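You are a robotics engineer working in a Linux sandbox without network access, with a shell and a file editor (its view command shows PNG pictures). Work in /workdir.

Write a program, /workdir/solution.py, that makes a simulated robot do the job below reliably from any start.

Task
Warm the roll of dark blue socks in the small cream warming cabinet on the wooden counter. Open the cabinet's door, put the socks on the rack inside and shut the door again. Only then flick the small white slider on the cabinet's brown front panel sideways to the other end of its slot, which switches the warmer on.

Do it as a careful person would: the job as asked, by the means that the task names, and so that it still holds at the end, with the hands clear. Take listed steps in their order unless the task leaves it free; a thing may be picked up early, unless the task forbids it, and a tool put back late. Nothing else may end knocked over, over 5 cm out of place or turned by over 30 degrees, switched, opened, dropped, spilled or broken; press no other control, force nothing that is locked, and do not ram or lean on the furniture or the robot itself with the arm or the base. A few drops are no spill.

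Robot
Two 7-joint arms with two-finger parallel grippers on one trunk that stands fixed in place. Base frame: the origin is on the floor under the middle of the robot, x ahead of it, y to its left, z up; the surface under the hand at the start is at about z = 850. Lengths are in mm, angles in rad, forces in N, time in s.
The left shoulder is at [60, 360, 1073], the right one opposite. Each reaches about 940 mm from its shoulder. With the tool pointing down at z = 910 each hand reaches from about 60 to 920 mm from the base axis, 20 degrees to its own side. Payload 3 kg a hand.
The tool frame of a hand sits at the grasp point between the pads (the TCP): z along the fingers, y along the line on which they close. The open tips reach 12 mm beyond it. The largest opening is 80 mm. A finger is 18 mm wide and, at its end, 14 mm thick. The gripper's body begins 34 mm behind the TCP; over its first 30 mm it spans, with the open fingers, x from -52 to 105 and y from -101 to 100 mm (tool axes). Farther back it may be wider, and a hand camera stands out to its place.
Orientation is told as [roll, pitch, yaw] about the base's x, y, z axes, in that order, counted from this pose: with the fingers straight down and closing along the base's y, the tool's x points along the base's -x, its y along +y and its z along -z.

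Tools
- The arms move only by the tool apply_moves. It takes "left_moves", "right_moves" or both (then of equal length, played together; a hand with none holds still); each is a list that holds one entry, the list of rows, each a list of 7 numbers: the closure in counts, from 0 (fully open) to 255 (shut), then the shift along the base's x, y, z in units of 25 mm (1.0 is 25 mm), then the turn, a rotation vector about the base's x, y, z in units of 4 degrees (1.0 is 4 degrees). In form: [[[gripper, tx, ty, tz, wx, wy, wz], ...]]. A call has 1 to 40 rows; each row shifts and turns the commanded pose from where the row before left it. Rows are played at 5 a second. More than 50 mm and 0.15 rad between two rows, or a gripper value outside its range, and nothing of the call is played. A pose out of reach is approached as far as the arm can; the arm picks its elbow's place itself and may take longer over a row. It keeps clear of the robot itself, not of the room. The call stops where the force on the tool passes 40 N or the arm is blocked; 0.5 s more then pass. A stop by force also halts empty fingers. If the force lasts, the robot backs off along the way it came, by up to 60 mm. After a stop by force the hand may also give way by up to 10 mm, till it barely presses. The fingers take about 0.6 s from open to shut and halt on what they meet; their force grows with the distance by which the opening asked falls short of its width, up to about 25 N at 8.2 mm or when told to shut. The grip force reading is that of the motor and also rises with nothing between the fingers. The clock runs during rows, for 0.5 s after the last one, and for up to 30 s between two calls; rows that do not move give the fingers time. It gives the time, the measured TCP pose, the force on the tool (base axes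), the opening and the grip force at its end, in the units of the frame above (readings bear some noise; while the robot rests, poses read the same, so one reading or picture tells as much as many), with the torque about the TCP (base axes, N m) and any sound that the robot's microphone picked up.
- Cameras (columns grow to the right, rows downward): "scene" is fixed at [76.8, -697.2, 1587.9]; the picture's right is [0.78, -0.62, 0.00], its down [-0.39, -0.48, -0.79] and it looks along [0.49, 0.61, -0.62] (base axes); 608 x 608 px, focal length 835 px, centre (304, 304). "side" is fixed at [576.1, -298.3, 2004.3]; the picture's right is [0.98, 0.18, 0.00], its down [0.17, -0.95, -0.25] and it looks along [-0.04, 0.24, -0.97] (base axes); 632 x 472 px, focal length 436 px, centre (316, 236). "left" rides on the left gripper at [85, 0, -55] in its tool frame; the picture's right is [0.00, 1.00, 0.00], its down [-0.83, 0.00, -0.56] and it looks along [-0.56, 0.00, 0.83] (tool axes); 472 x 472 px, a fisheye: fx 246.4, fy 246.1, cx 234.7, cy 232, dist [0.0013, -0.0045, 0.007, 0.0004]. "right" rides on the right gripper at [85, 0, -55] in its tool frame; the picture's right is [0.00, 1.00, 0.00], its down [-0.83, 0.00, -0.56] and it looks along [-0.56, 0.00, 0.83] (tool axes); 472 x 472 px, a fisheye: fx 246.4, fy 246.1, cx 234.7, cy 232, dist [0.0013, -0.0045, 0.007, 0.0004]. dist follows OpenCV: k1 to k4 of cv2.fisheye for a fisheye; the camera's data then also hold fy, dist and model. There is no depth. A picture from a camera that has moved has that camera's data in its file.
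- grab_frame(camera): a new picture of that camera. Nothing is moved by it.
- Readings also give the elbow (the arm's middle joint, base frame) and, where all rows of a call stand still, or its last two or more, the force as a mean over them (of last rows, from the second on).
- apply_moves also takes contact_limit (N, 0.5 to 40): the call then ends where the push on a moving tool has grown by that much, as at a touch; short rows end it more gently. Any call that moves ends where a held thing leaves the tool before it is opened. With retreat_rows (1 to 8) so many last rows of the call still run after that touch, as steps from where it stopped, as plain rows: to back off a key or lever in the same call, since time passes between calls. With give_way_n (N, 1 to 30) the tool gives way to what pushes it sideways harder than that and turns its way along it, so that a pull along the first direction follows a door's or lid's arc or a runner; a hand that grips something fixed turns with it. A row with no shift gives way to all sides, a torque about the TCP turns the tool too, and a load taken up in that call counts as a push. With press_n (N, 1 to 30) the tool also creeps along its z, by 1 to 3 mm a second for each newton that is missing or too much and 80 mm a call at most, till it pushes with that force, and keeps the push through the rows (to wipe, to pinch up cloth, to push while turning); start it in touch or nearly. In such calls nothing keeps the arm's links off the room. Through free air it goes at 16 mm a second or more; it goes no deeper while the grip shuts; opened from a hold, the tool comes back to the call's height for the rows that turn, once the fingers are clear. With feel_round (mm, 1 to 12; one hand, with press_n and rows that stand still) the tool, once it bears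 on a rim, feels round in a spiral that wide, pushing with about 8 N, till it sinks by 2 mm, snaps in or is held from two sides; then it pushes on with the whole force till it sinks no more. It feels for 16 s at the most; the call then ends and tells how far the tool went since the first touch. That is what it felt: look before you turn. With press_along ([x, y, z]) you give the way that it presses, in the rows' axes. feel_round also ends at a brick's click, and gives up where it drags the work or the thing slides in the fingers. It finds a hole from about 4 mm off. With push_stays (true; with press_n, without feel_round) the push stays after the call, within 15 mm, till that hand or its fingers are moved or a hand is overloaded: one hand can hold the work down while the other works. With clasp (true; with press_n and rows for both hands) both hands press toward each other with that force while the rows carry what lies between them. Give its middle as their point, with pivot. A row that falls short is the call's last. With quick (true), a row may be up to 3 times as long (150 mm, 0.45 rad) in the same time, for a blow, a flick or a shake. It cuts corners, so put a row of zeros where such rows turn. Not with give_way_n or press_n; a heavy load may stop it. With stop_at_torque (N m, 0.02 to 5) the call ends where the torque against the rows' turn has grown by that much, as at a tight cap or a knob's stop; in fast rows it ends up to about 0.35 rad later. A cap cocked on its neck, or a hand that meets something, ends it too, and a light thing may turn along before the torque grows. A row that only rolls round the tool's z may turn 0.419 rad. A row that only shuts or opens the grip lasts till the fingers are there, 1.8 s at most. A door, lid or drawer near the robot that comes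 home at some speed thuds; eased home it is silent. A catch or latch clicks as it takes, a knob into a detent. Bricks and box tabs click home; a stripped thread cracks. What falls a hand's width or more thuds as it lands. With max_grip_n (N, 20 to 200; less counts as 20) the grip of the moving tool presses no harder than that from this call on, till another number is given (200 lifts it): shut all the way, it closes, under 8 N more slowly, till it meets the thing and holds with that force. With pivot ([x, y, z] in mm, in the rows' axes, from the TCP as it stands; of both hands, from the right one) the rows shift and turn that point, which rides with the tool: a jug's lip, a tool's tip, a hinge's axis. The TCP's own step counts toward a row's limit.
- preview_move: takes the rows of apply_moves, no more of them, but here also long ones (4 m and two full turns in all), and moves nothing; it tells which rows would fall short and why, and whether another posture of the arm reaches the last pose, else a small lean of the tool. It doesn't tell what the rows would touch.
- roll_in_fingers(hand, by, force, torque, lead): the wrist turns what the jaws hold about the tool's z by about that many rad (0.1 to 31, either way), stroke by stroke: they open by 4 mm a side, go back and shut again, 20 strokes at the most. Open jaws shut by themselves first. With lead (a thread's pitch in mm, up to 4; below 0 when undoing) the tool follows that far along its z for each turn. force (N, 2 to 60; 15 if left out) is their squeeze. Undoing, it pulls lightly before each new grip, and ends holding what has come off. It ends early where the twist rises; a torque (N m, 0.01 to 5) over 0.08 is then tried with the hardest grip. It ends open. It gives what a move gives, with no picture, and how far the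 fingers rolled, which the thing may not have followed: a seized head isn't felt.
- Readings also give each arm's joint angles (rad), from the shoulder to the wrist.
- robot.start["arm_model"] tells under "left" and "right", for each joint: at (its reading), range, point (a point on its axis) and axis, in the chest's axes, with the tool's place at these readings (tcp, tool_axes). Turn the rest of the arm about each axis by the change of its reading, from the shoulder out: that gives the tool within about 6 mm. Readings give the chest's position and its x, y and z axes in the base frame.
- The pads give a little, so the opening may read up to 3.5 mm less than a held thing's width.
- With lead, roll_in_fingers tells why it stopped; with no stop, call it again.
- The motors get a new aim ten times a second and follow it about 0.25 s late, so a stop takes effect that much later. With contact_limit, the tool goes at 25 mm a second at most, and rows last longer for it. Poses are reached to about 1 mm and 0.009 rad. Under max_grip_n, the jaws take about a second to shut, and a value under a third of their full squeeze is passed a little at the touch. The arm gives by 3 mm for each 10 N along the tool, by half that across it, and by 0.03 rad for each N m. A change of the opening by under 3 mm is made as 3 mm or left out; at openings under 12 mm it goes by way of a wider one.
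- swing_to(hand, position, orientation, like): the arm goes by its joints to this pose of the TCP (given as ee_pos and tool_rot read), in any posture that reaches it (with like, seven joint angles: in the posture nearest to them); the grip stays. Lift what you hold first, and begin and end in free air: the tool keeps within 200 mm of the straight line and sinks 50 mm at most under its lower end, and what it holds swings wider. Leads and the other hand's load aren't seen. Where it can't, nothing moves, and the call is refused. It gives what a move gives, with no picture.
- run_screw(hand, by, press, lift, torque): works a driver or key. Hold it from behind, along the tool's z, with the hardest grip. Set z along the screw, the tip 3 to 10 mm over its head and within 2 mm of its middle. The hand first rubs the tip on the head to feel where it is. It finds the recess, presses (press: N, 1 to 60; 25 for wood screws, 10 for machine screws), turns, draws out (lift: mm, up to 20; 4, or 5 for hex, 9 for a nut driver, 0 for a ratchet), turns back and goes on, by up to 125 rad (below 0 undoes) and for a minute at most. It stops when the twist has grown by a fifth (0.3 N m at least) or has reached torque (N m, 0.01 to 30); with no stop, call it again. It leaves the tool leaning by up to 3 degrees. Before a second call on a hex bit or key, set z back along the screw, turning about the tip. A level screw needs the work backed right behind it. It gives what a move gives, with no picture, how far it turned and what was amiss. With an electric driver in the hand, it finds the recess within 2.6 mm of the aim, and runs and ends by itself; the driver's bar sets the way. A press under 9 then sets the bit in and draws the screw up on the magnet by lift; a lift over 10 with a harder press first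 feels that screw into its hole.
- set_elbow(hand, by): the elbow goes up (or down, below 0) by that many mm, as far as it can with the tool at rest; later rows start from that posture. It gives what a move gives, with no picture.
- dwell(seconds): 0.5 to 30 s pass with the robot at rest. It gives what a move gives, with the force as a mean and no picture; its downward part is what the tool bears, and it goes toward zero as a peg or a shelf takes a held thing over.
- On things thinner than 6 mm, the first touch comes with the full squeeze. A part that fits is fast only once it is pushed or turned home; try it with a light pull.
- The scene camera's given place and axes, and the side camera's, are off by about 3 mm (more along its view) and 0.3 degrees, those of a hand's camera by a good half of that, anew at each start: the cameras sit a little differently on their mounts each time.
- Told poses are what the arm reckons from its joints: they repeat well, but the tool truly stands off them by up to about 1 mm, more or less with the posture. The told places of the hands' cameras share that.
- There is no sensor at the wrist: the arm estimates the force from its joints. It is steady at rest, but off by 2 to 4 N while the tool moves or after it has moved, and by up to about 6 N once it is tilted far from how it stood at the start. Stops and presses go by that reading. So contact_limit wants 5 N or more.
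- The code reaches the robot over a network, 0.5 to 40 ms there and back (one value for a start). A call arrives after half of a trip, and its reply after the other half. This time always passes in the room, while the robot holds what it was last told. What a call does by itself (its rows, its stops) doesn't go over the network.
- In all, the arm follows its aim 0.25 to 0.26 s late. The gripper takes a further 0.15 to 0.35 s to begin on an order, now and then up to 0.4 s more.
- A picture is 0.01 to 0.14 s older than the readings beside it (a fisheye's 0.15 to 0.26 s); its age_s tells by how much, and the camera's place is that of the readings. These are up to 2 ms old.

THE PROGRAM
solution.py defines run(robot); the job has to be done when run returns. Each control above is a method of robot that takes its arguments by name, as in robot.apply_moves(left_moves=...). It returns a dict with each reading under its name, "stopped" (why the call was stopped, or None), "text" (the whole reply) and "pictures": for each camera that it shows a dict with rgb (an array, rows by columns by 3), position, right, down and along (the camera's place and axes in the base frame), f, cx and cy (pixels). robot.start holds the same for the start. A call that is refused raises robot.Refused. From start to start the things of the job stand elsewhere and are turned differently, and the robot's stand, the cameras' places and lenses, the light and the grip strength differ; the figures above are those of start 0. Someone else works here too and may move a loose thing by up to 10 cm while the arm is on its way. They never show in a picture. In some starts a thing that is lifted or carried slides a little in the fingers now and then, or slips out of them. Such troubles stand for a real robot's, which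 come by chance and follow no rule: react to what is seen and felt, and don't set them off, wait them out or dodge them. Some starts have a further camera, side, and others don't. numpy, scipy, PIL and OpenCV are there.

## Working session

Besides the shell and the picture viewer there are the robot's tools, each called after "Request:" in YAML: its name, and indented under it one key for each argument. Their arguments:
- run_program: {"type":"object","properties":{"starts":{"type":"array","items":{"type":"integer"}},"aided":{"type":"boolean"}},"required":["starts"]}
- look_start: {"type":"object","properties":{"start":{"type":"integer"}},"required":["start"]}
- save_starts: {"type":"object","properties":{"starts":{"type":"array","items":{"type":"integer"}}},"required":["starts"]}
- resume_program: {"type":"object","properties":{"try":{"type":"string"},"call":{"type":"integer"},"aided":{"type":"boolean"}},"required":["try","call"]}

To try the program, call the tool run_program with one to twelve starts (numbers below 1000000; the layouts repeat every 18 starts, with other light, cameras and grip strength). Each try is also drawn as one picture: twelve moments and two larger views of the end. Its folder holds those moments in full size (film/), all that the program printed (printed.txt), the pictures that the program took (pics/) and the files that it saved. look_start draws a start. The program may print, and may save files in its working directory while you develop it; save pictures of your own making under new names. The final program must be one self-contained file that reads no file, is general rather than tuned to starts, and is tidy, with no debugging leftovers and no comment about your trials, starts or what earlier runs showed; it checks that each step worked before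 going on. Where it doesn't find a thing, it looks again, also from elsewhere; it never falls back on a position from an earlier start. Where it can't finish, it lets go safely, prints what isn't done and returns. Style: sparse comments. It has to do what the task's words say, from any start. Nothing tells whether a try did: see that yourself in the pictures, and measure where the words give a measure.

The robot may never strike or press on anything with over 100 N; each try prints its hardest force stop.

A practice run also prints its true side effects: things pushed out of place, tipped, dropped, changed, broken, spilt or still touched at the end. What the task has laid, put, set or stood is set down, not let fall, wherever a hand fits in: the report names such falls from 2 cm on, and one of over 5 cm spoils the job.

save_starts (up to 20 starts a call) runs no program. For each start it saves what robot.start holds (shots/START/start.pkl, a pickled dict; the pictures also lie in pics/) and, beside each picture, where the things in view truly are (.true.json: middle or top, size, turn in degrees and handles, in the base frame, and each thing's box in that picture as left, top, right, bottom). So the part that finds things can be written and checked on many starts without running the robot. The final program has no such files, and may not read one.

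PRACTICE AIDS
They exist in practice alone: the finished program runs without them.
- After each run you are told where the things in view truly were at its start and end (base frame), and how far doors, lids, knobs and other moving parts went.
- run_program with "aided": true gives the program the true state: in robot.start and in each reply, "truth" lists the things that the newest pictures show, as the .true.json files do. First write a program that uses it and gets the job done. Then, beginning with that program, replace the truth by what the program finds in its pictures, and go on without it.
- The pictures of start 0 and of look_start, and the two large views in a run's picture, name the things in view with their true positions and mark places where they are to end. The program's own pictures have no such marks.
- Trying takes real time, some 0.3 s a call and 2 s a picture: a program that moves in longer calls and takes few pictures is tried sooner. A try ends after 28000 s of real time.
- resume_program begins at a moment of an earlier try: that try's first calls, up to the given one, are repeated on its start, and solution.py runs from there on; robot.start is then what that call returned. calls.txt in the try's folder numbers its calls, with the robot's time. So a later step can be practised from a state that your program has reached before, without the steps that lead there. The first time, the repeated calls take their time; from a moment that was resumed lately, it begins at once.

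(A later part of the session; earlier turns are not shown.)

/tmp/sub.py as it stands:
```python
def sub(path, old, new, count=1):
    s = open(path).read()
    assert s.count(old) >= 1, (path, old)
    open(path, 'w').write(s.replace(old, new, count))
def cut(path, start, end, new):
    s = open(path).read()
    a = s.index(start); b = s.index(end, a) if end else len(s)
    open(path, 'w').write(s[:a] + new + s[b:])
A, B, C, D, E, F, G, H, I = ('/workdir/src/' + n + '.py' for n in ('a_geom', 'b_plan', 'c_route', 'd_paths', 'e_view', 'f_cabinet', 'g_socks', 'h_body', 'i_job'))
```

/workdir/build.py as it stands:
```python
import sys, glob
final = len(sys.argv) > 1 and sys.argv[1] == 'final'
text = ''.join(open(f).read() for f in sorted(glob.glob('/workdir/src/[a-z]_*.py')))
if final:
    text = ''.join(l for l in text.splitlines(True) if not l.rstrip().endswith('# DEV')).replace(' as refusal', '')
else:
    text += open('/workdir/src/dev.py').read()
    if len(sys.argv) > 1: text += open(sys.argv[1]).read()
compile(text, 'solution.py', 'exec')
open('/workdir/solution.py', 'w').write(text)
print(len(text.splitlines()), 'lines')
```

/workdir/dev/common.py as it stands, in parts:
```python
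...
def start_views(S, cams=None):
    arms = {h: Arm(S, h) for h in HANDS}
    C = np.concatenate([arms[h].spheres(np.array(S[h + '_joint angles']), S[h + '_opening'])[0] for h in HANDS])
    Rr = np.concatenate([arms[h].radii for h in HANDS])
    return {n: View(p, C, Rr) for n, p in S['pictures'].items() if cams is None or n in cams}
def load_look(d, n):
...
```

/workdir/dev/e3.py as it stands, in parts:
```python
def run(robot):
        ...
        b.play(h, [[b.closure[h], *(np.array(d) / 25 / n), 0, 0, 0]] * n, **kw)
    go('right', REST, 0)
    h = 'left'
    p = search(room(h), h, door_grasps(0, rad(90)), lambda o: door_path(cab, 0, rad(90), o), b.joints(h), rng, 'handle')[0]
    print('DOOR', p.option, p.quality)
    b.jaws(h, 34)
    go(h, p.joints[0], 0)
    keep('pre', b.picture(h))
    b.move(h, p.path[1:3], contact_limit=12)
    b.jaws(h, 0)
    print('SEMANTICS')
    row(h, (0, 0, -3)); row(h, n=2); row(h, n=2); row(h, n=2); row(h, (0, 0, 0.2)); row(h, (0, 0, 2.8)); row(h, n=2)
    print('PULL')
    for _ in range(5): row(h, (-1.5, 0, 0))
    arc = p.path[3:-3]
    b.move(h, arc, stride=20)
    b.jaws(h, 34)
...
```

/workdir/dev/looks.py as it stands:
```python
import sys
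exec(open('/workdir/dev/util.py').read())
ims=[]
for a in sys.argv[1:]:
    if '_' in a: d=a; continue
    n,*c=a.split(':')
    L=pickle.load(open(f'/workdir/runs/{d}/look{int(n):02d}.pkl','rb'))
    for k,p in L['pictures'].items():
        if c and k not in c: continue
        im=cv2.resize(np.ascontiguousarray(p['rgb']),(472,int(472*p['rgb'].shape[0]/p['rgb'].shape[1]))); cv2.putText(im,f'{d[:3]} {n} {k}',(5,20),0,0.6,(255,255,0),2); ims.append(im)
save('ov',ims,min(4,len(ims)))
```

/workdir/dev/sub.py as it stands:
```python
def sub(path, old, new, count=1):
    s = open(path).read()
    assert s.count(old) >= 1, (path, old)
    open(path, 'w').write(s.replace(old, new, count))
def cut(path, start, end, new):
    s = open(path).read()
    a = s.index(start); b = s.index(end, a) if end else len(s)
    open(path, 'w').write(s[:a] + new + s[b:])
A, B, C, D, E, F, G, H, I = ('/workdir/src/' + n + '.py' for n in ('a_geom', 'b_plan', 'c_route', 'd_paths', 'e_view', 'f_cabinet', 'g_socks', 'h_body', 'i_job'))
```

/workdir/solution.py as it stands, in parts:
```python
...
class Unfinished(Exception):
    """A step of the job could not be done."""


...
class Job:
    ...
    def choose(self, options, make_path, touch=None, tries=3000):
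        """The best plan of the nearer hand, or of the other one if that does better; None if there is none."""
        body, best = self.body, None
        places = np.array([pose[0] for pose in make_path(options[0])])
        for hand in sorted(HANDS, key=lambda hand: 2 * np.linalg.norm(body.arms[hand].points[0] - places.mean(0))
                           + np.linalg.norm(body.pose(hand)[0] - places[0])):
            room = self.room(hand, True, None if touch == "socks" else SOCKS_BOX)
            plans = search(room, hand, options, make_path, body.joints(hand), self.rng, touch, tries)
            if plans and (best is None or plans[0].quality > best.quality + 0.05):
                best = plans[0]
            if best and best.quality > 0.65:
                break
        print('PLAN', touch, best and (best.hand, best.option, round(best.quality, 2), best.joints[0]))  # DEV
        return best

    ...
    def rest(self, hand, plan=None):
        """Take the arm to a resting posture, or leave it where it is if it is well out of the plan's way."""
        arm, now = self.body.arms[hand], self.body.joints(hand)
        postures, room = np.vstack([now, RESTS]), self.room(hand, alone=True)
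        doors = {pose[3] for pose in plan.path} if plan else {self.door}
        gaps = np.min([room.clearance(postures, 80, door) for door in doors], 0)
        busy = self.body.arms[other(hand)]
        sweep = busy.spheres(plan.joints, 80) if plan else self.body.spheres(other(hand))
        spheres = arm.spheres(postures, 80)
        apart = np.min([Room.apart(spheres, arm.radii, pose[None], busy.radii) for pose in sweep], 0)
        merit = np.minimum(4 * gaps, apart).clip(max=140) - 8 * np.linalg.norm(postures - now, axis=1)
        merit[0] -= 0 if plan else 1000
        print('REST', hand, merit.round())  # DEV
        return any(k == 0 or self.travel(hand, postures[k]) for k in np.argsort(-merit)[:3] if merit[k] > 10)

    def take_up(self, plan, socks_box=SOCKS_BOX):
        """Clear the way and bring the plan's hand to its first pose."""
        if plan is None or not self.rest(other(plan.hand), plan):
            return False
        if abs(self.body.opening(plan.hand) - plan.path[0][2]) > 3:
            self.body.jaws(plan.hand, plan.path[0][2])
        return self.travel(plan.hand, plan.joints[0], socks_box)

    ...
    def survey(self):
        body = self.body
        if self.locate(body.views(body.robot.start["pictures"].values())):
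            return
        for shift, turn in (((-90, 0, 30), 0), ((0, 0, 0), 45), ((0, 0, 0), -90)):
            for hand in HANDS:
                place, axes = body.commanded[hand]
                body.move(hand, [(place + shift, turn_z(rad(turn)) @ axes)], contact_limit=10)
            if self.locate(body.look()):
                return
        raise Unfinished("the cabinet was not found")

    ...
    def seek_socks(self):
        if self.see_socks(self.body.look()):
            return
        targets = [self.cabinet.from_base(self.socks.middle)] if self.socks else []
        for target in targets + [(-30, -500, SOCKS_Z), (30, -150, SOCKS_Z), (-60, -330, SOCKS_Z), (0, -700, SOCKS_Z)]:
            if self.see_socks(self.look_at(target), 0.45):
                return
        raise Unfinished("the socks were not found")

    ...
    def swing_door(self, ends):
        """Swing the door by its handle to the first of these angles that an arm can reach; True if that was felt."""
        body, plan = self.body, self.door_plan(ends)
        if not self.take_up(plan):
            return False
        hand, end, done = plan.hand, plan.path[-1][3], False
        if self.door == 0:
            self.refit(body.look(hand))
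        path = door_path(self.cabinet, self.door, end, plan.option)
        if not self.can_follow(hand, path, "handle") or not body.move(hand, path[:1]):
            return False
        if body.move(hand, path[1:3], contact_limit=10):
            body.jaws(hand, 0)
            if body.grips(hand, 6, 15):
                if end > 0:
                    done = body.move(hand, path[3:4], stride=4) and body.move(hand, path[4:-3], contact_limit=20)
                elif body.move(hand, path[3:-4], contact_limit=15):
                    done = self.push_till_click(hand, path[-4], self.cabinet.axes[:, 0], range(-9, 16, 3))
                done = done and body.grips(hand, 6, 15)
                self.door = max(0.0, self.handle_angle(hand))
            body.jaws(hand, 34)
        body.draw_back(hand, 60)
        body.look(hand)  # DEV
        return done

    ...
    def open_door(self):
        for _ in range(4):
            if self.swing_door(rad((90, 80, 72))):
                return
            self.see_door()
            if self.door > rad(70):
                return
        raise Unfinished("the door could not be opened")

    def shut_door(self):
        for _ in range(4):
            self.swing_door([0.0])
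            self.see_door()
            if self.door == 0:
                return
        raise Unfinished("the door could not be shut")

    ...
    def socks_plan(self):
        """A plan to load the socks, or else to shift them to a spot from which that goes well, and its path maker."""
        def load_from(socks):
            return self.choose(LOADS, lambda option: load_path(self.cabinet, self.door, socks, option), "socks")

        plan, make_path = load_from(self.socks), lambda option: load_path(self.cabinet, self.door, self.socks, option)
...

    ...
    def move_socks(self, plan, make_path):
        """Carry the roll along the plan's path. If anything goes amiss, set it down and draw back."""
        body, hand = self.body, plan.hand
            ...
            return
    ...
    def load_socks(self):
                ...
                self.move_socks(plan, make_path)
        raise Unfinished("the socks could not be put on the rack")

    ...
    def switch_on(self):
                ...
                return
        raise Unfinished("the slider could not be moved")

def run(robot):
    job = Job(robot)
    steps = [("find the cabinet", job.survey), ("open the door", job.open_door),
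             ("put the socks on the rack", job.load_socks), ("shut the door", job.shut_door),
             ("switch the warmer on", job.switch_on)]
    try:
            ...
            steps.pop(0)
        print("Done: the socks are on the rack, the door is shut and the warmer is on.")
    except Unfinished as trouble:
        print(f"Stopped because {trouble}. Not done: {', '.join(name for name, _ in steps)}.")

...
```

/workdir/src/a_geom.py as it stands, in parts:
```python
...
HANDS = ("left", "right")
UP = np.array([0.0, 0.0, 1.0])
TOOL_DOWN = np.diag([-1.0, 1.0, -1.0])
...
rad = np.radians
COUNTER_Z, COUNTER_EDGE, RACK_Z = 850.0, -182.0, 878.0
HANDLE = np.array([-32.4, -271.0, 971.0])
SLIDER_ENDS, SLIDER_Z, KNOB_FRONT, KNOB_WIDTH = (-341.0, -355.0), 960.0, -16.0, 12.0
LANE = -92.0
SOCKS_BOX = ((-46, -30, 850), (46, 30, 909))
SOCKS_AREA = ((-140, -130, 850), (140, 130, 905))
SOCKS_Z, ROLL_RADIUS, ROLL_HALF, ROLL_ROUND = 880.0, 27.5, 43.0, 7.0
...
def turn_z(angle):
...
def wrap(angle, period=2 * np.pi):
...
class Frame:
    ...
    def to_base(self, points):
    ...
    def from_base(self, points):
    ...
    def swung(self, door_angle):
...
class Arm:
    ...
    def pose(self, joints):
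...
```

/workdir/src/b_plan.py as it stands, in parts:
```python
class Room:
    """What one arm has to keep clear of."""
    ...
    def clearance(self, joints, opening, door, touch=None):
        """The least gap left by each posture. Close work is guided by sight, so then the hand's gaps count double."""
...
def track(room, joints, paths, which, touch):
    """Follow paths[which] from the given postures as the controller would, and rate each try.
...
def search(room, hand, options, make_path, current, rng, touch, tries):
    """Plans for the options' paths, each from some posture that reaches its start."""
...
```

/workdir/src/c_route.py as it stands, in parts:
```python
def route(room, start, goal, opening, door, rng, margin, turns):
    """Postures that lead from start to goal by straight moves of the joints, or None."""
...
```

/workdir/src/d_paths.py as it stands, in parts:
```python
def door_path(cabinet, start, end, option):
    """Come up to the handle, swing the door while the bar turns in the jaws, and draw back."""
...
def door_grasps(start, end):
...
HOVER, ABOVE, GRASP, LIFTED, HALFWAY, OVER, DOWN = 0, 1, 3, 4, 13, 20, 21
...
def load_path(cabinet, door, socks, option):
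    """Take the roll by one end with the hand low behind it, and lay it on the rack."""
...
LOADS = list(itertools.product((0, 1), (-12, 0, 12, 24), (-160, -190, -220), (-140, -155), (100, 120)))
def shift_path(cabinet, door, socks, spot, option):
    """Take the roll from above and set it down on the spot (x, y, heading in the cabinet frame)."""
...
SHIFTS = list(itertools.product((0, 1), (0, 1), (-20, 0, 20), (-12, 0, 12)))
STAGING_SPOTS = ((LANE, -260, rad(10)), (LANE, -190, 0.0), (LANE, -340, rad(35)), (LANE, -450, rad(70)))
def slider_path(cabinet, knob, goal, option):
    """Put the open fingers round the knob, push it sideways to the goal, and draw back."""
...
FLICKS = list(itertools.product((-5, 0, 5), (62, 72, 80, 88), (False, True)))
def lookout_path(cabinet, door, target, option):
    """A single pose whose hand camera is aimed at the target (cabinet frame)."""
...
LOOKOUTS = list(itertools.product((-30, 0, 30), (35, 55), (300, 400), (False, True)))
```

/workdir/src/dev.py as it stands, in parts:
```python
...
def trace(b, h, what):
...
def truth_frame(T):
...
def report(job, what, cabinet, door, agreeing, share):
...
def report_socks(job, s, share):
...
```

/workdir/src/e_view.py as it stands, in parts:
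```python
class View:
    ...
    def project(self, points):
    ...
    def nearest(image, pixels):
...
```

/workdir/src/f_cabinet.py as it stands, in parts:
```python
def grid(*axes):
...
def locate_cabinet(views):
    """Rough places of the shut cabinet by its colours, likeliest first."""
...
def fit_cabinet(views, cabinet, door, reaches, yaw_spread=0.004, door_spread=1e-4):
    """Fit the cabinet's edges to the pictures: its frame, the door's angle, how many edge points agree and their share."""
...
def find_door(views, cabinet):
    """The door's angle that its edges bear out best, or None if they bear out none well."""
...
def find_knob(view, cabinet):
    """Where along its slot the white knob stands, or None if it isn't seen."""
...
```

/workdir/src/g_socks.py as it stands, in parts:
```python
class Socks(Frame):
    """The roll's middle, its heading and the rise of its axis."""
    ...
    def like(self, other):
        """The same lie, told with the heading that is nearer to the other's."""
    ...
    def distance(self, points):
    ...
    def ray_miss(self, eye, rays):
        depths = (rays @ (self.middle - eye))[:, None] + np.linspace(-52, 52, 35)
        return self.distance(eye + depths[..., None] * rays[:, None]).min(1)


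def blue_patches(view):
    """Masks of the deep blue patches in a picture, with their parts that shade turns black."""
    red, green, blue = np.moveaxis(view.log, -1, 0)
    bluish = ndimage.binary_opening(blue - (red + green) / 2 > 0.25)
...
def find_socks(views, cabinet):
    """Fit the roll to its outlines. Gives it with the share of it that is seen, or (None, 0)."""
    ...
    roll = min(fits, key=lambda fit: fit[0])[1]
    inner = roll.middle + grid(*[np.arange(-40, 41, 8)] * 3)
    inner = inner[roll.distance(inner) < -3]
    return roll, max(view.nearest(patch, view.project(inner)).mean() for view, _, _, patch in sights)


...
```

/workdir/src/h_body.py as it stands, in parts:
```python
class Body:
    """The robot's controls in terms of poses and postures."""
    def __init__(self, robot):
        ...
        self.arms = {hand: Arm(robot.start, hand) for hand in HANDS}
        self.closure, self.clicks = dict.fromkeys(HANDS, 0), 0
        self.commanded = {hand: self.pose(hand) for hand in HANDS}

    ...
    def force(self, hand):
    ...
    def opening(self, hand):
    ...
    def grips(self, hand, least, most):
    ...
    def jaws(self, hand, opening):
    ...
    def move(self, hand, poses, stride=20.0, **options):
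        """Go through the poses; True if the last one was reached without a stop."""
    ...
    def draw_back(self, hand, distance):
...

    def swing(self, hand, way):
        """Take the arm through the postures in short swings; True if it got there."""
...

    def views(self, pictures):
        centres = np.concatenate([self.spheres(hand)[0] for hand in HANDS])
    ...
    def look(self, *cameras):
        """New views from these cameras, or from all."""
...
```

```bash
cd /workdir && python3 - <<'EOF'
exec(open('/workdir/dev/sub.py').read())
sub(G, '''    inner = roll.middle + grid(*[np.arange(-40, 41, 8)] * 3)
    inner = inner[roll.distance(inner) < -3]
    return roll, max(view.nearest(patch, view.project(inner)).mean() for view, _, _, patch in sights)
''', '''    return roll, max(roll.share_in(view, patch) for view, _, _, patch in sights)
''')
sub(G, '''        return self.distance(eye + depths[..., None] * rays[:, None]).min(1)
''', '''        return self.distance(eye + depths[..., None] * rays[:, None]).min(1)

    def share_in(self, view, mask):
        inner = self.middle + grid(*[np.arange(-40, 41, 8)] * 3)
        return view.nearest(mask, view.project(inner[self.distance(inner) < -3])).mean()
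''')
sub(H, "self.closure, self.clicks = dict.fromkeys(HANDS, 0), 0\n", "self.closure, self.clicks, self.bumps = dict.fromkeys(HANDS, 0), 0, {hand: [] for hand in HANDS}\n")
cut(H, "    def swing(self, hand, way):", "    def views(", '''    def swing_to(self, hand, joints):
        place, axes = self.arms[hand].pose(joints)
        orientation = Rotation.from_matrix(axes[0] @ TOOL_DOWN).as_euler("xyz")
        try:
            self.state = self.robot.swing_to(hand=hand, position=place[0].tolist(),
                                             orientation=orientation.tolist(), like=joints.tolist())
        except self.robot.Refused as refusal:
            print('REFUSED', refusal, joints.round(2))  # DEV
            return False
        trace(self, hand, 'swing %.2f' % np.abs(self.joints(hand) - joints).max())  # DEV
        self.commanded[hand] = self.pose(hand)
        return not self.state["stopped"] and np.abs(self.joints(hand) - joints).max() < 0.25

    def swing(self, hand, way):
        """Take the arm through the postures in short swings. Where one fails, note it and go back a step."""
        steps = [way[0]] + [step for a, b in zip(way, way[1:])
                            for step in np.linspace(a, b, int(np.abs(b - a).max() / 0.6) + 2)[1:]]
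        for before, joints in zip(steps, steps[1:]):
            if not self.swing_to(hand, joints):
                print('BUMP', hand, joints, self.joints(hand))  # DEV
                self.bumps[hand].append(joints)
                self.swing_to(hand, before)
                return False
        return True

''')
EOF
cat > src/i_job.py <<'EOF'


class Unfinished(Exception):
    """A step of the job could not be done."""


RESTS = np.array([(turn, lean, 0, elbow, 0, wrist, 0) for turn in (0.2, -0.25, -0.7, -1.15)
                  for lean, elbow, wrist in ((-0.5, 2.2, 1.4), (-0.9, 2.5, 1.5))])
SEARCH_SPOTS = [(-30, -500, SOCKS_Z), (30, -150, SOCKS_Z), (-60, -330, SOCKS_Z), (0, -700, SOCKS_Z)]


def other(hand):
    return HANDS[hand == HANDS[0]]


class Job:
    def __init__(self, robot):
        self.body, self.rng = Body(robot), np.random.default_rng(0)
        self.cabinet, self.door, self.socks, self.loaded = None, 0.0, None, False
        self.tried = []

    # Planning and getting about

    def room(self, hand, alone=False, socks_box=SOCKS_BOX):
        body = self.body
        loose = [(self.socks, socks_box)] if self.socks and socks_box and not self.loaded else []
        other_arm = None if alone else body.spheres(other(hand))
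        return Room(body.arms[hand], self.cabinet, other_arm, loose, self.door > 0.5, body.bumps[hand])

    def choose(self, options, make_path, touch=None, tries=3000):
        """The best plan of the nearer hand, or of the other one if that does better; None if there is none."""
        body, best = self.body, None
        places = np.array([pose[0] for pose in make_path(options[0])])
        for hand in sorted(HANDS, key=lambda hand: 2 * np.linalg.norm(body.arms[hand].points[0] - places.mean(0))
                           + np.linalg.norm(body.pose(hand)[0] - places[0])):
            room, now = self.room(hand, True, None if touch == "socks" else SOCKS_BOX), body.joints(hand)
            plans = search(room, hand, options, make_path, now, self.rng, touch, tries)
            for plan, earlier in itertools.product(plans, self.tried):
                if earlier.hand == hand and np.linalg.norm(earlier.joints[0] - plan.joints[0]) < 0.4:
                    plan.quality *= 0.8
            plan = max(plans, key=lambda plan: plan.quality - 0.03 * np.linalg.norm(plan.joints[0] - now), default=None)
            if plan and (best is None or plan.quality > best.quality + 0.05):
                best = plan
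            if best and best.quality > 0.65:
                break
        print('PLAN', touch, best and (best.hand, best.option, round(float(best.quality), 2), str(best.joints[0])))  # DEV
        return best

    def can_follow(self, hand, path, touch):
        room = self.room(hand, socks_box=None if touch == "socks" else SOCKS_BOX)
        quality = track(room, self.body.joints(hand)[None], [path], np.zeros(1, int), touch)[1][0]
        print('FOLLOW', round(quality, 2))  # DEV
        return quality > 0

    def travel(self, hand, goal, socks_box=SOCKS_BOX):
        for margin, turns in ((42, 400), (28, 1000), (18, 1200)):
            way = route(self.room(hand, socks_box=socks_box), self.body.joints(hand), goal,
                        self.body.opening(hand), self.door, self.rng, margin, turns)
            print('ROUTE', hand, margin, way and len(way))  # DEV
            if way and self.body.swing(hand, way):
                return True
        return False

    def rest(self, hand, plan=None):
        """Take the arm to a resting posture, or leave it where it is if it is well out of the plan's way."""
        body = self.body
        arm, busy, now = body.arms[hand], body.arms[other(hand)], body.joints(hand)
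        postures, room = np.vstack([now, RESTS]), self.room(hand, alone=True)
        doors = {self.door} | {pose[3] for pose in (plan.path if plan else ())}
        gaps = np.min([room.clearance(postures, 80, door) for door in doors], 0)
        if plan and gaps[0] > room.clearance(now, 80, self.door)[0] - 1:
            gaps[0] = np.inf
        sweep = busy.spheres(plan.joints, 80) if plan else body.spheres(other(hand))
        spheres = arm.spheres(postures, 80)
        apart = np.min([Room.apart(spheres, arm.radii, pose[None], busy.radii) for pose in sweep], 0)
        merit = np.minimum(2.5 * gaps, apart).clip(max=140) - 8 * np.linalg.norm(postures - now, axis=1)
        if not plan and np.linalg.norm(body.pose(hand)[0] - self.cabinet.to_base(HANDLE)) < 350:
            merit[0] = 0
        print('REST', hand, merit.round())  # DEV
        return any(k == 0 or self.travel(hand, postures[k]) for k in np.argsort(-merit)[:3] if merit[k] > 10)

    def take_up(self, plan, socks_box=SOCKS_BOX):
        """Clear the way and bring the plan's hand to its first pose."""
        if plan is None:
            return False
        self.tried.append(plan)
        if not self.rest(other(plan.hand), plan):
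            return False
        if abs(self.body.opening(plan.hand) - plan.path[0][2]) > 3:
            self.body.jaws(plan.hand, plan.path[0][2])
        return self.travel(plan.hand, plan.joints[0], socks_box)

    def stand_clear(self):
        if self.cabinet:
            for hand in HANDS:
                self.rest(hand)

    # Finding things

    def outlooks(self, targets):
        """Views from where the cameras are, and then with a hand's camera aimed at each target in turn."""
        yield self.body.look()
        for target in targets:
            if self.take_up(self.choose(LOOKOUTS, lambda option: lookout_path(self.cabinet, self.door, target, option),
                                        tries=800)):
                yield self.body.look()

    def locate(self, views):
        fits = [fit_cabinet(views, frame, 0, (25, 14, 8, 4, 3), 0.06) for frame in locate_cabinet(views)]
        cabinet, _, agreeing, share = fits[np.argmax([fit[2] * 0.92 ** rank for rank, fit in enumerate(fits)])]
        report(self, 'survey', cabinet, 0, agreeing, share)  # DEV
        if agreeing < 100 or share < 0.52:
            return False
        self.cabinet = cabinet
        self.see_socks(views)
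        return True

    def survey(self):
        body = self.body
        views = body.views(body.robot.start["pictures"].values())
        if self.locate(views):
            return
        for shift, turn in (((-90, 0, 30), 0), ((0, 0, 0), 45), ((0, 0, 0), -90)):
            for hand in HANDS:
                place, axes = body.commanded[hand]
                body.move(hand, [(place + shift, turn_z(rad(turn)) @ axes)], contact_limit=10)
            views = body.look()
            if self.locate(views):
                return
        raise Unfinished("the cabinet was not found")

    def refit(self, views):
        """Correct the shut cabinet's place from close views; False if they don't bear it out."""
        near = fit_cabinet(views, self.cabinet, 0, (14, 8, 4, 3))
        wide = fit_cabinet(views, self.cabinet, 0, (25, 14, 8, 4, 3), 0.06)
        cabinet, _, agreeing, share = wide if wide[2] > 1.15 * near[2] else near
        report(self, 'refit', cabinet, 0, agreeing, share)  # DEV
        if agreeing < 22 or share < 0.55:
            return False
        self.cabinet = cabinet
        return True

    def see_door(self):
        for views in self.outlooks([self.cabinet.from_base(self.cabinet.swung(self.door).to_base(HANDLE))] * 2):
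            door = find_door(views, self.cabinet)
            if door is None and self.door == 0 and self.locate(views):
                door = 0.0
            print('DOOR', door and np.degrees(door))  # DEV
            if door is not None:
                self.door = door if door > rad(1.2) else 0.0
                return
        raise Unfinished("the door could not be seen")

    def see_socks(self, views, share_needed=0.6):
        socks, share = find_socks(views, self.cabinet)
        report_socks(self, socks, share)  # DEV
        if share < share_needed:
            return False
        self.socks = socks.like(self.socks) if self.socks else socks
        return True

    def seek_socks(self):
        last_seen = [self.cabinet.from_base(self.socks.middle)] if self.socks else []
        if not any(self.see_socks(views) for views in self.outlooks(last_seen + SEARCH_SPOTS)):
            raise Unfinished("the socks were not found")

    # The door

    def door_plan(self, ends):
        plans = []
        for end in ends:
            plan = self.choose(door_grasps(self.door, end),
                               lambda option: door_path(self.cabinet, self.door, end, option), "handle")
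            if plan and plan.quality > 0.4:
                return plan
            plans += [plan] if plan else []
        return max(plans, key=lambda plan: plan.quality, default=None)

    def lead_door(self, hand, poses):
        """Take the gripped handle through the poses, giving way to any strain toward or away from the hinge."""
        body, offset = self.body, np.zeros(3)
        for first in range(0, len(poses), 3):
            place = body.commanded[hand][0]
            outward = (place - self.cabinet.origin) * (1, 1, 0) / np.hypot(*HANDLE[:2])
            offset += outward * (outward @ (body.pose(hand)[0] - place))
            eased = [(place + offset, axes) for place, axes, *_ in poses[first:first + 3]]
            if not (body.move(hand, eased, contact_limit=18) and body.grips(hand, 6, 15)):
                return False
        return True

    def press_home(self, hand, pose, way, depths):
        """Ease on beyond the pose until something clicks or stands firm; False if neither is felt."""
        body, clicks, idle = self.body, self.body.clicks, self.body.force(hand)
        for depth in depths:
            free = body.move(hand, [(pose[0] + depth * way, pose[1])], stride=4)
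            if body.clicks > clicks or not free or (idle - body.force(hand)) @ way > 31:
                return True
        return False

    def swing_door(self, ends):
        """Swing the door by its handle to the first of these angles that an arm can reach; True if that was felt."""
        body, plan = self.body, self.door_plan(ends)
        if not self.take_up(plan) or (self.door == 0 and not self.refit(body.look(plan.hand))):
            return False
        hand, end, done = plan.hand, plan.path[-1][3], False
        path = door_path(self.cabinet, self.door, end, plan.option)
        if not self.can_follow(hand, path, "handle") or not body.move(hand, path[:1]):
            return False
        if body.move(hand, path[1:3], contact_limit=10):
            body.jaws(hand, 0)
            if body.grips(hand, 6, 15):
                if end > 0:
                    done = body.move(hand, path[3:4], stride=4) and self.lead_door(hand, path[4:-3])
                elif self.lead_door(hand, path[3:-4]):
                    home = body.commanded[hand][0] + path[-4][0] - path[-5][0], path[-4][1]
                    done = self.press_home(hand, home, self.cabinet.axes[:, 0], (-8, -4, *range(-1, 18, 2)))
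                x, y, _ = self.cabinet.from_base(body.pose(hand)[0])
                self.door = max(0.0, wrap(np.arctan2(HANDLE[1], HANDLE[0]) - np.arctan2(y, x)))
            body.jaws(hand, 34)
        body.draw_back(hand, 60)
        return done

    def open_door(self):
        for _ in range(5):
            if self.swing_door(rad((90, 80, 72))):
                return
            self.see_door()
            if self.door > rad(70):
                return
        raise Unfinished("the door could not be opened")

    def shut_door(self):
        for _ in range(5):
            pressed_home = self.swing_door([0.0])
            self.see_door()
            if pressed_home and self.door == 0:
                return
        raise Unfinished("the door could not be shut")

    # The socks

    def socks_inside(self):
        ends = self.cabinet.from_base(self.socks.middle + np.outer((-1, 1), ROLL_HALF * self.socks.along))
        side = ROLL_RADIUS * np.sqrt(max(0.0, 1 - (self.socks.along @ self.cabinet.axes[:, 0]) ** 2))
        return self.socks.foot > RACK_Z - 10 and ends[:, 0].min() - side > 30 and -295 < ends[:, 1].mean() < -10

    def socks_plan(self):
        """A plan to load the socks, or else to shift them to a spot from which that goes well, and its path maker."""
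        def load_from(socks):
            return self.choose(LOADS, lambda option: load_path(self.cabinet, self.door, socks, option), "socks")

        plan, make_path = load_from(self.socks), lambda option: load_path(self.cabinet, self.door, self.socks, option)
        best = (plan.quality if plan else 0, plan, make_path)
        for spot in STAGING_SPOTS:
            if best[0] > 0.45:
                break
            staged = Socks(*self.cabinet.to_base((*spot[:2], SOCKS_Z)), self.cabinet.yaw + spot[2])
            later = load_from(staged)
            if later and later.quality - 0.1 > best[0]:
                def make_path(option, spot=spot):
                    return shift_path(self.cabinet, self.door, self.socks, spot, option)
                plan = self.choose(SHIFTS, make_path, "socks")
                if plan and min(plan.quality, later.quality) - 0.1 > best[0]:
                    best = (min(plan.quality, later.quality) - 0.1, plan, make_path)
        return best[1:]

    def close_in(self, plan, make_path):
        """Bring the open fingers round the roll, looking again on the way. Gives the path as corrected, or None."""
        body, hand, path = self.body, plan.hand, None
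        for first, last, allowed in ((HOVER, ABOVE, 35), (ABOVE, GRASP, 15)):
            before = self.socks
            if (not self.see_socks(body.look(hand)) or np.linalg.norm(self.socks.middle - before.middle) > allowed
                    or abs(wrap(self.socks.yaw - before.yaw)) > rad(allowed)):
                break
            corrected = make_path(plan.option)
            if not self.can_follow(hand, corrected[first:], "socks"):
                break
            path = corrected
            if not body.move(hand, path[first:last + 1], contact_limit=8):
                break
        else:
            view = body.look(hand)[0]
            print('BETWEEN', [round(self.socks.share_in(view, patch), 2) for patch in blue_patches(view)])  # DEV
            if any(self.socks.share_in(view, patch) > 0.65 for patch in blue_patches(view)):
                return path
        if path:
            body.move(hand, [path[HOVER]])
        return None

    def move_socks(self, plan, make_path):
        """Carry the roll along the plan's path. If anything goes amiss, set it down and draw back."""
        body, hand = self.body, plan.hand
        path = self.close_in(plan, make_path)
        if not path:
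            return
        self.tried.clear()
        body.jaws(hand, 0)
        for first, last, options in ((LIFTED, LIFTED, {"stride": 10}), (LIFTED + 1, HALFWAY, {"stride": 16}),
                                     (HALFWAY + 1, OVER, {"contact_limit": 10})):
            if not (body.grips(hand, 20, 72) and body.move(hand, path[first:last + 1], **options)):
                return self.back_out(hand, path)
            body.look(hand)  # DEV
        body.move(hand, [path[DOWN]], stride=4, contact_limit=6)
        body.jaws(hand, 80)
        body.move(hand, path[DOWN + 2:], contact_limit=12)

    def back_out(self, hand, path):
        body = self.body
        place, holding = body.pose(hand)[0], body.grips(hand, 20, 72)
        passed = int(np.argmin([np.linalg.norm(pose[0] - place) for pose in path[LIFTED:OVER + 1]])) + LIFTED
        print('BACK OUT', holding, passed)  # DEV
        if not holding:
            body.jaws(hand, 80)
        if passed > HALFWAY and self.cabinet.from_base(place)[0] > LANE + 15:
            body.move(hand, path[HALFWAY:passed][::-1], contact_limit=12)
        if holding:
            depth = body.pose(hand)[0][2] - path[GRASP][0][2] + self.socks.foot - COUNTER_Z
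            body.shift(hand, -depth * UP, stride=4, contact_limit=6)
            body.jaws(hand, 80)
        way = body.commanded[hand][1] @ path[GRASP][1].T @ (path[HOVER][0] - path[GRASP][0])
        body.shift(hand, way * (1 if holding or passed == LIFTED else 0.7), contact_limit=12)

    def load_socks(self):
        for _ in range(14):
            self.seek_socks()
            if self.socks_inside():
                self.loaded = True
                return
            plan, make_path = self.socks_plan()
            if self.take_up(plan, SOCKS_AREA):
                self.move_socks(plan, make_path)
        raise Unfinished("the socks could not be put on the rack")

    # The slider

    def see_knob(self, hand):
        views = self.body.look(hand)
        knob = find_knob(views[0], self.cabinet) if self.refit(views) else None
        print('KNOB', knob)  # DEV
        return knob

    def switch_on(self):
        body, goal = self.body, None
        for _ in range(5):
            plan = self.choose(FLICKS, lambda option: slider_path(self.cabinet, *SLIDER_ENDS, option), "slider", 1000)
            knob = self.see_knob(plan.hand) if self.take_up(plan) else None
            if knob is None:
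                continue
            hand = plan.hand
            goal = goal or max(SLIDER_ENDS, key=lambda end: abs(end - knob))
            if abs(knob - goal) > 3:
                path = slider_path(self.cabinet, knob, goal, plan.option)
                if not self.can_follow(hand, path, "slider") or not body.move(hand, path[:1]):
                    continue
                if body.move(hand, path[1:3], contact_limit=8):
                    way = np.sign(goal - knob) * self.cabinet.axes[:, 1]
                    self.press_home(hand, path[3], way, (-11, -7, -3, 0, 2, 4, 6, 8))
                    body.move(hand, [(path[3][0] - 6 * way, path[3][1])])
                body.draw_back(hand, 60)
                knob = self.see_knob(hand)
            if knob is not None and abs(knob - goal) <= 3:
                return
        raise Unfinished("the slider could not be moved")


def run(robot):
    job = Job(robot)
    steps = [("find the cabinet", job.survey), ("open the door", job.open_door),
             ("put the socks on the rack", job.load_socks), ("shut the door", job.shut_door),
             ("switch the warmer on", job.switch_on)]
    try:
        while steps:
            print('STEP', steps[0][0])  # DEV
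            steps[0][1]()
            steps.pop(0)
            job.tried.clear()
        print("Done: the socks are on the rack, the door is shut and the warmer is on.")
    except Unfinished as trouble:
        print(f"Stopped because {trouble}. Not done: {', '.join(name for name, _ in steps)}.")
    job.stand_clear()
EOF
python3 build.py; cat summ.py; python3 -c "
exec(open('/workdir/dev/common.py').read())
for d, ns in (('008_start1', (8, 12, 18, 25)), ('008_start6', (10, 16, 20, 47)), ('008_start3', (6, 11))):
  for n in ns:
    L, V = load_look(d, n); L0, V0 = load_look(d, n - 1); cab = truth_frame(L['truth'])
    s, _ = find_socks(list(V0.values()), cab); v = list(V.values())[0]
    print(d, n, [round(s.share_in(v, p), 2) for p in blue_patches(v)])
"
```

```text
1270 lines
import pickle, json, glob, sys
import numpy as np
from PIL import Image
for i in range(18):
    s=pickle.load(open(f'shots/{i}/start.pkl','rb'))
    th={}
    for f in glob.glob(f'shots/{i}/pics/*.true.json'):
        for t in json.load(open(f))['things']: th[t['name']]=t
    print('=====',i,list(s['pictures']), s['left_ee_pos'], s['right_ee_pos'], s['chest position'], s['left_tool_rot'], s['right_tool_rot'])
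    print('   scene',s['pictures']['scene']['position'], s['pictures']['scene']['f'])
    for n,t in th.items():
        print('  ',n,{k:v for k,v in t.items() if k not in('name','box','own_corners','corners','moves')})
for cam in ['scene','left','right','side']:
  for part in range(2):
    W=Image.new('RGB',(3*608,3*608))
    for j in range(9):
        i=part*9+j
        s=pickle.load(open(f'shots/{i}/start.pkl','rb'))
        if cam in s['pictures']:
            W.paste(Image.fromarray(s['pictures'][cam]['rgb']),((j%3)*608,(j//3)*608))
    W.save(f'pics/m_{cam}{part}.png')
008_start1 8 [np.float64(0.96)]
008_start1 12 [np.float64(0.96)]
008_start1 18 [np.float64(0.97)]
008_start1 25 [np.float64(0.99)]
008_start6 10 []
008_start6 16 []
008_start6 20 []
008_start6 47 []
008_start3 6 [np.float64(1.0)]
008_start3 11 [np.float64(1.0)]
```

```bash
cd /workdir && python3 dev/looks.py 008_start6 8 9 10 47; python3 -c "
exec(open('/workdir/dev/common.py').read())
for n in (8, 9, 10):
    L, V = load_look('008_start6', n); v = list(V.values())[0]; t = L['truth']['rolled socks']
    px = v.project(np.array(t['centre'])).round().astype(int); p = v.rgb[px[1] - 25:px[1] + 25, px[0] - 25:px[0] + 25].reshape(-1, 3); print(n, px, np.percentile(p, (10, 50, 90), axis=0).tolist())
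"
```

```text
8 [231 202] [[4.0, 9.0, 30.0], [22.0, 39.0, 82.0], [37.0, 55.0, 104.0]]
9 [228 236] [[1.0, 2.0, 7.0], [7.0, 15.0, 35.0], [27.0, 40.0, 77.0]]
10 [225 331] [[0.0, 0.0, 1.0], [1.0, 2.0, 5.0], [3.0, 4.0, 9.0]]
```

View /workdir/pics/ov.png

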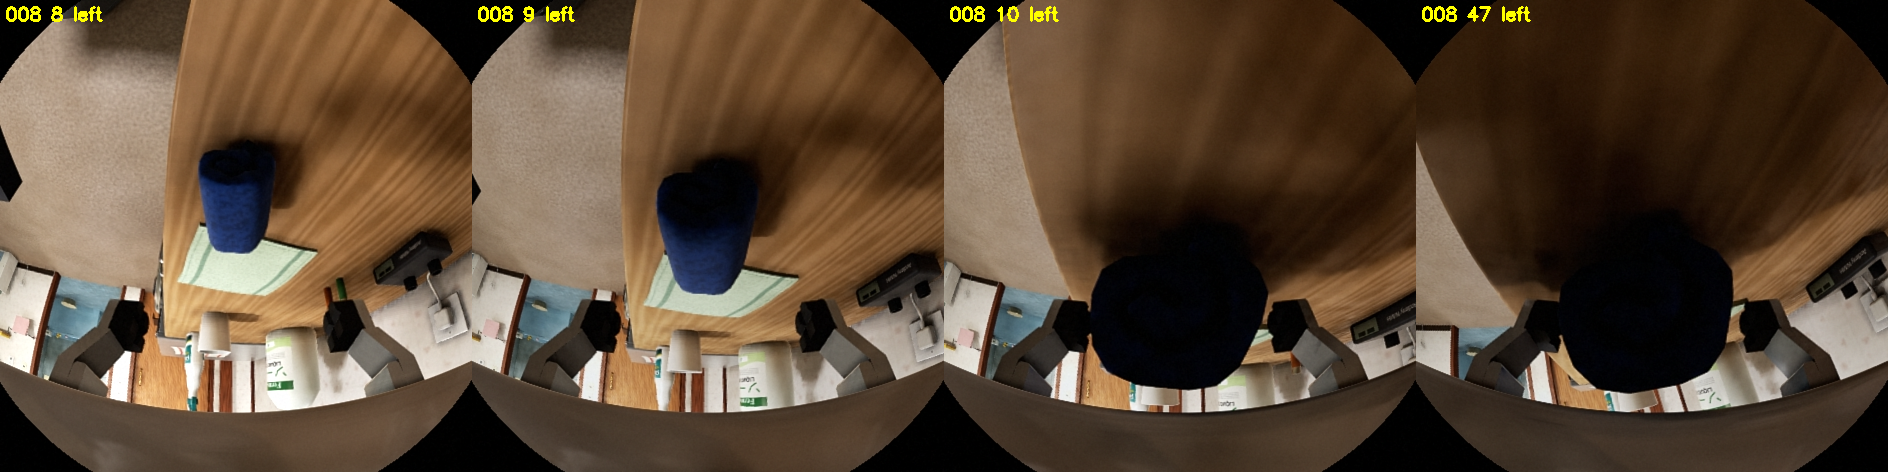

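```bash
cd /workdir && python3 - <<'EOF'
exec(open('/workdir/dev/sub.py').read())
sub(G, '''        return view.nearest(mask, view.project(inner[self.distance(inner) < -3])).mean()
''', '''        return view.nearest(mask, view.project(inner[self.distance(inner) < -3])).mean()

    def still_in(self, view):
        """Whether the picture is dark and cold in colour where the roll should be; that holds in deep shade too."""
        red, blue = view.log[..., 0], view.log[..., 2]
        print('STILL', round(self.share_in(view, (blue > red - 0.05) & (red < np.log(70))), 2))  # DEV
        return self.share_in(view, (blue > red - 0.05) & (red < np.log(70))) > 0.7
''')
sub(I, '''            before = self.socks
            if (not self.see_socks(body.look(hand)) or np.linalg.norm(self.socks.middle - before.middle) > allowed
                    or abs(wrap(self.socks.yaw - before.yaw)) > rad(allowed)):
''', '''            before, views = self.socks, body.look(hand)
            if (not (self.see_socks(views) or before.still_in(views[0]))
                    or np.linalg.norm(self.socks.middle - before.middle) > allowed
                    or abs(wrap(self.socks.yaw - before.yaw)) > rad(allowed)):
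''')
cut(I, "            view = body.look(hand)[0]\n", "                return path", '''            if self.socks.still_in(body.look(hand)[0]):
''')
EOF
python3 build.py;  python3 -c "
exec(open('/workdir/dev/common.py').read())
for d, ns in (('008_start1', (8, 12, 18, 25)), ('008_start6', (10, 16, 20, 47)), ('008_start3', (6, 11))):
  for n in ns:
    L, V = load_look(d, n); L0, V0 = load_look(d, n - 1); cab = truth_frame(L['truth'])
    s, _ = find_socks(list(V0.values()), cab); v = list(V.values())[0]
    s.still_in(v); Socks(*(s.middle + s.axes[:, 1] * 20), s.yaw).still_in(v); Socks(*(s.middle + s.axes[:, 0] * 30), s.yaw).still_in(v);  Socks(*(s.middle - s.axes[:, 0] * 30), s.yaw).still_in(v)
" | paste - - - -
cat > dev/log.py <<'EOF'
import sys, re, glob
for d in sys.argv[1:]:
  for f in sorted(glob.glob(f'/workdir/runs/{d}*/printed.txt')):
    print('=====', f.split('/')[3]); out = []; last = None; fmax = 0
    for l in open(f):
        l = l.rstrip().replace('np.float64', '').replace('array', '')
        if l.startswith('  '):
            m = re.search(r'socks \[([^\]]*)\]', l)
            F = re.search(r' F \[([^\]]*)\]', l); F = sum(float(x) ** 2 for x in F.group(1).split(',')) ** 0.5
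            odd = l.endswith(("']", '"]'))
            if odd or F > 12 or ('swing' in l and float(l.split()[2]) > 0.15): out.append(re.sub(r'\s+', ' ', l).replace('.0', '').replace('the commanded pose', '')[:215])
        elif l.startswith(('PLAN',)): out.append(l[:l.rfind(", '[")] if "'[" in l else l)
        elif l.startswith(('STEP', 'LOOK', 'REST', 'SUPPORT')): pass
        elif l.startswith('ROUTE'):
            if ' 42 ' not in l or 'None' in l: out.append(l)
        elif l.startswith('FOLLOW'):
            if float(l.split()[1]) < 0.4: out.append(l)
        elif l.startswith('STILL'):
            if float(l.split()[1]) < 0.85: out.append(l)
        elif l.startswith('SOCKS'):
            m = re.search(r'err \[([^\]]*)\] (-?\d+)', l)
            if not m or max(abs(float(x)) for x in m.group(1).split()) > 8 or abs(int(m.group(2))) > 8: out.append(l)
        elif l.startswith('FIT'):
            m = re.search(r'err \[([^\]]*)\] (-?[\d.]+)', l)
            if not m or max(abs(float(x)) for x in m.group(1).split()) > (5 if 'survey' in l else 3) or abs(float(m.group(2))) > 0.7: out.append(l)
        else: out.append(l[:200])
    print('\n'.join(out))
EOF
```

```text
1275 lines
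STILL 0.96	STILL 0.8	STILL 0.82	STILL 0.95
STILL 0.96	STILL 0.8	STILL 0.82	STILL 0.96
STILL 0.96	STILL 0.83	STILL 0.79	STILL 0.96
STILL 1.0	STILL 0.64	STILL 0.7	STILL 0.75
STILL 0.99	STILL 0.86	STILL 0.82	STILL 0.99
STILL 0.98	STILL 0.82	STILL 0.84	STILL 0.99
STILL 0.99	STILL 0.81	STILL 0.84	STILL 1.0
STILL 0.99	STILL 0.83	STILL 0.84	STILL 0.99
STILL 0.99	STILL 0.69	STILL 0.95	STILL 0.76
STILL 1.0	STILL 0.65	STILL 0.83	STILL 0.72
```

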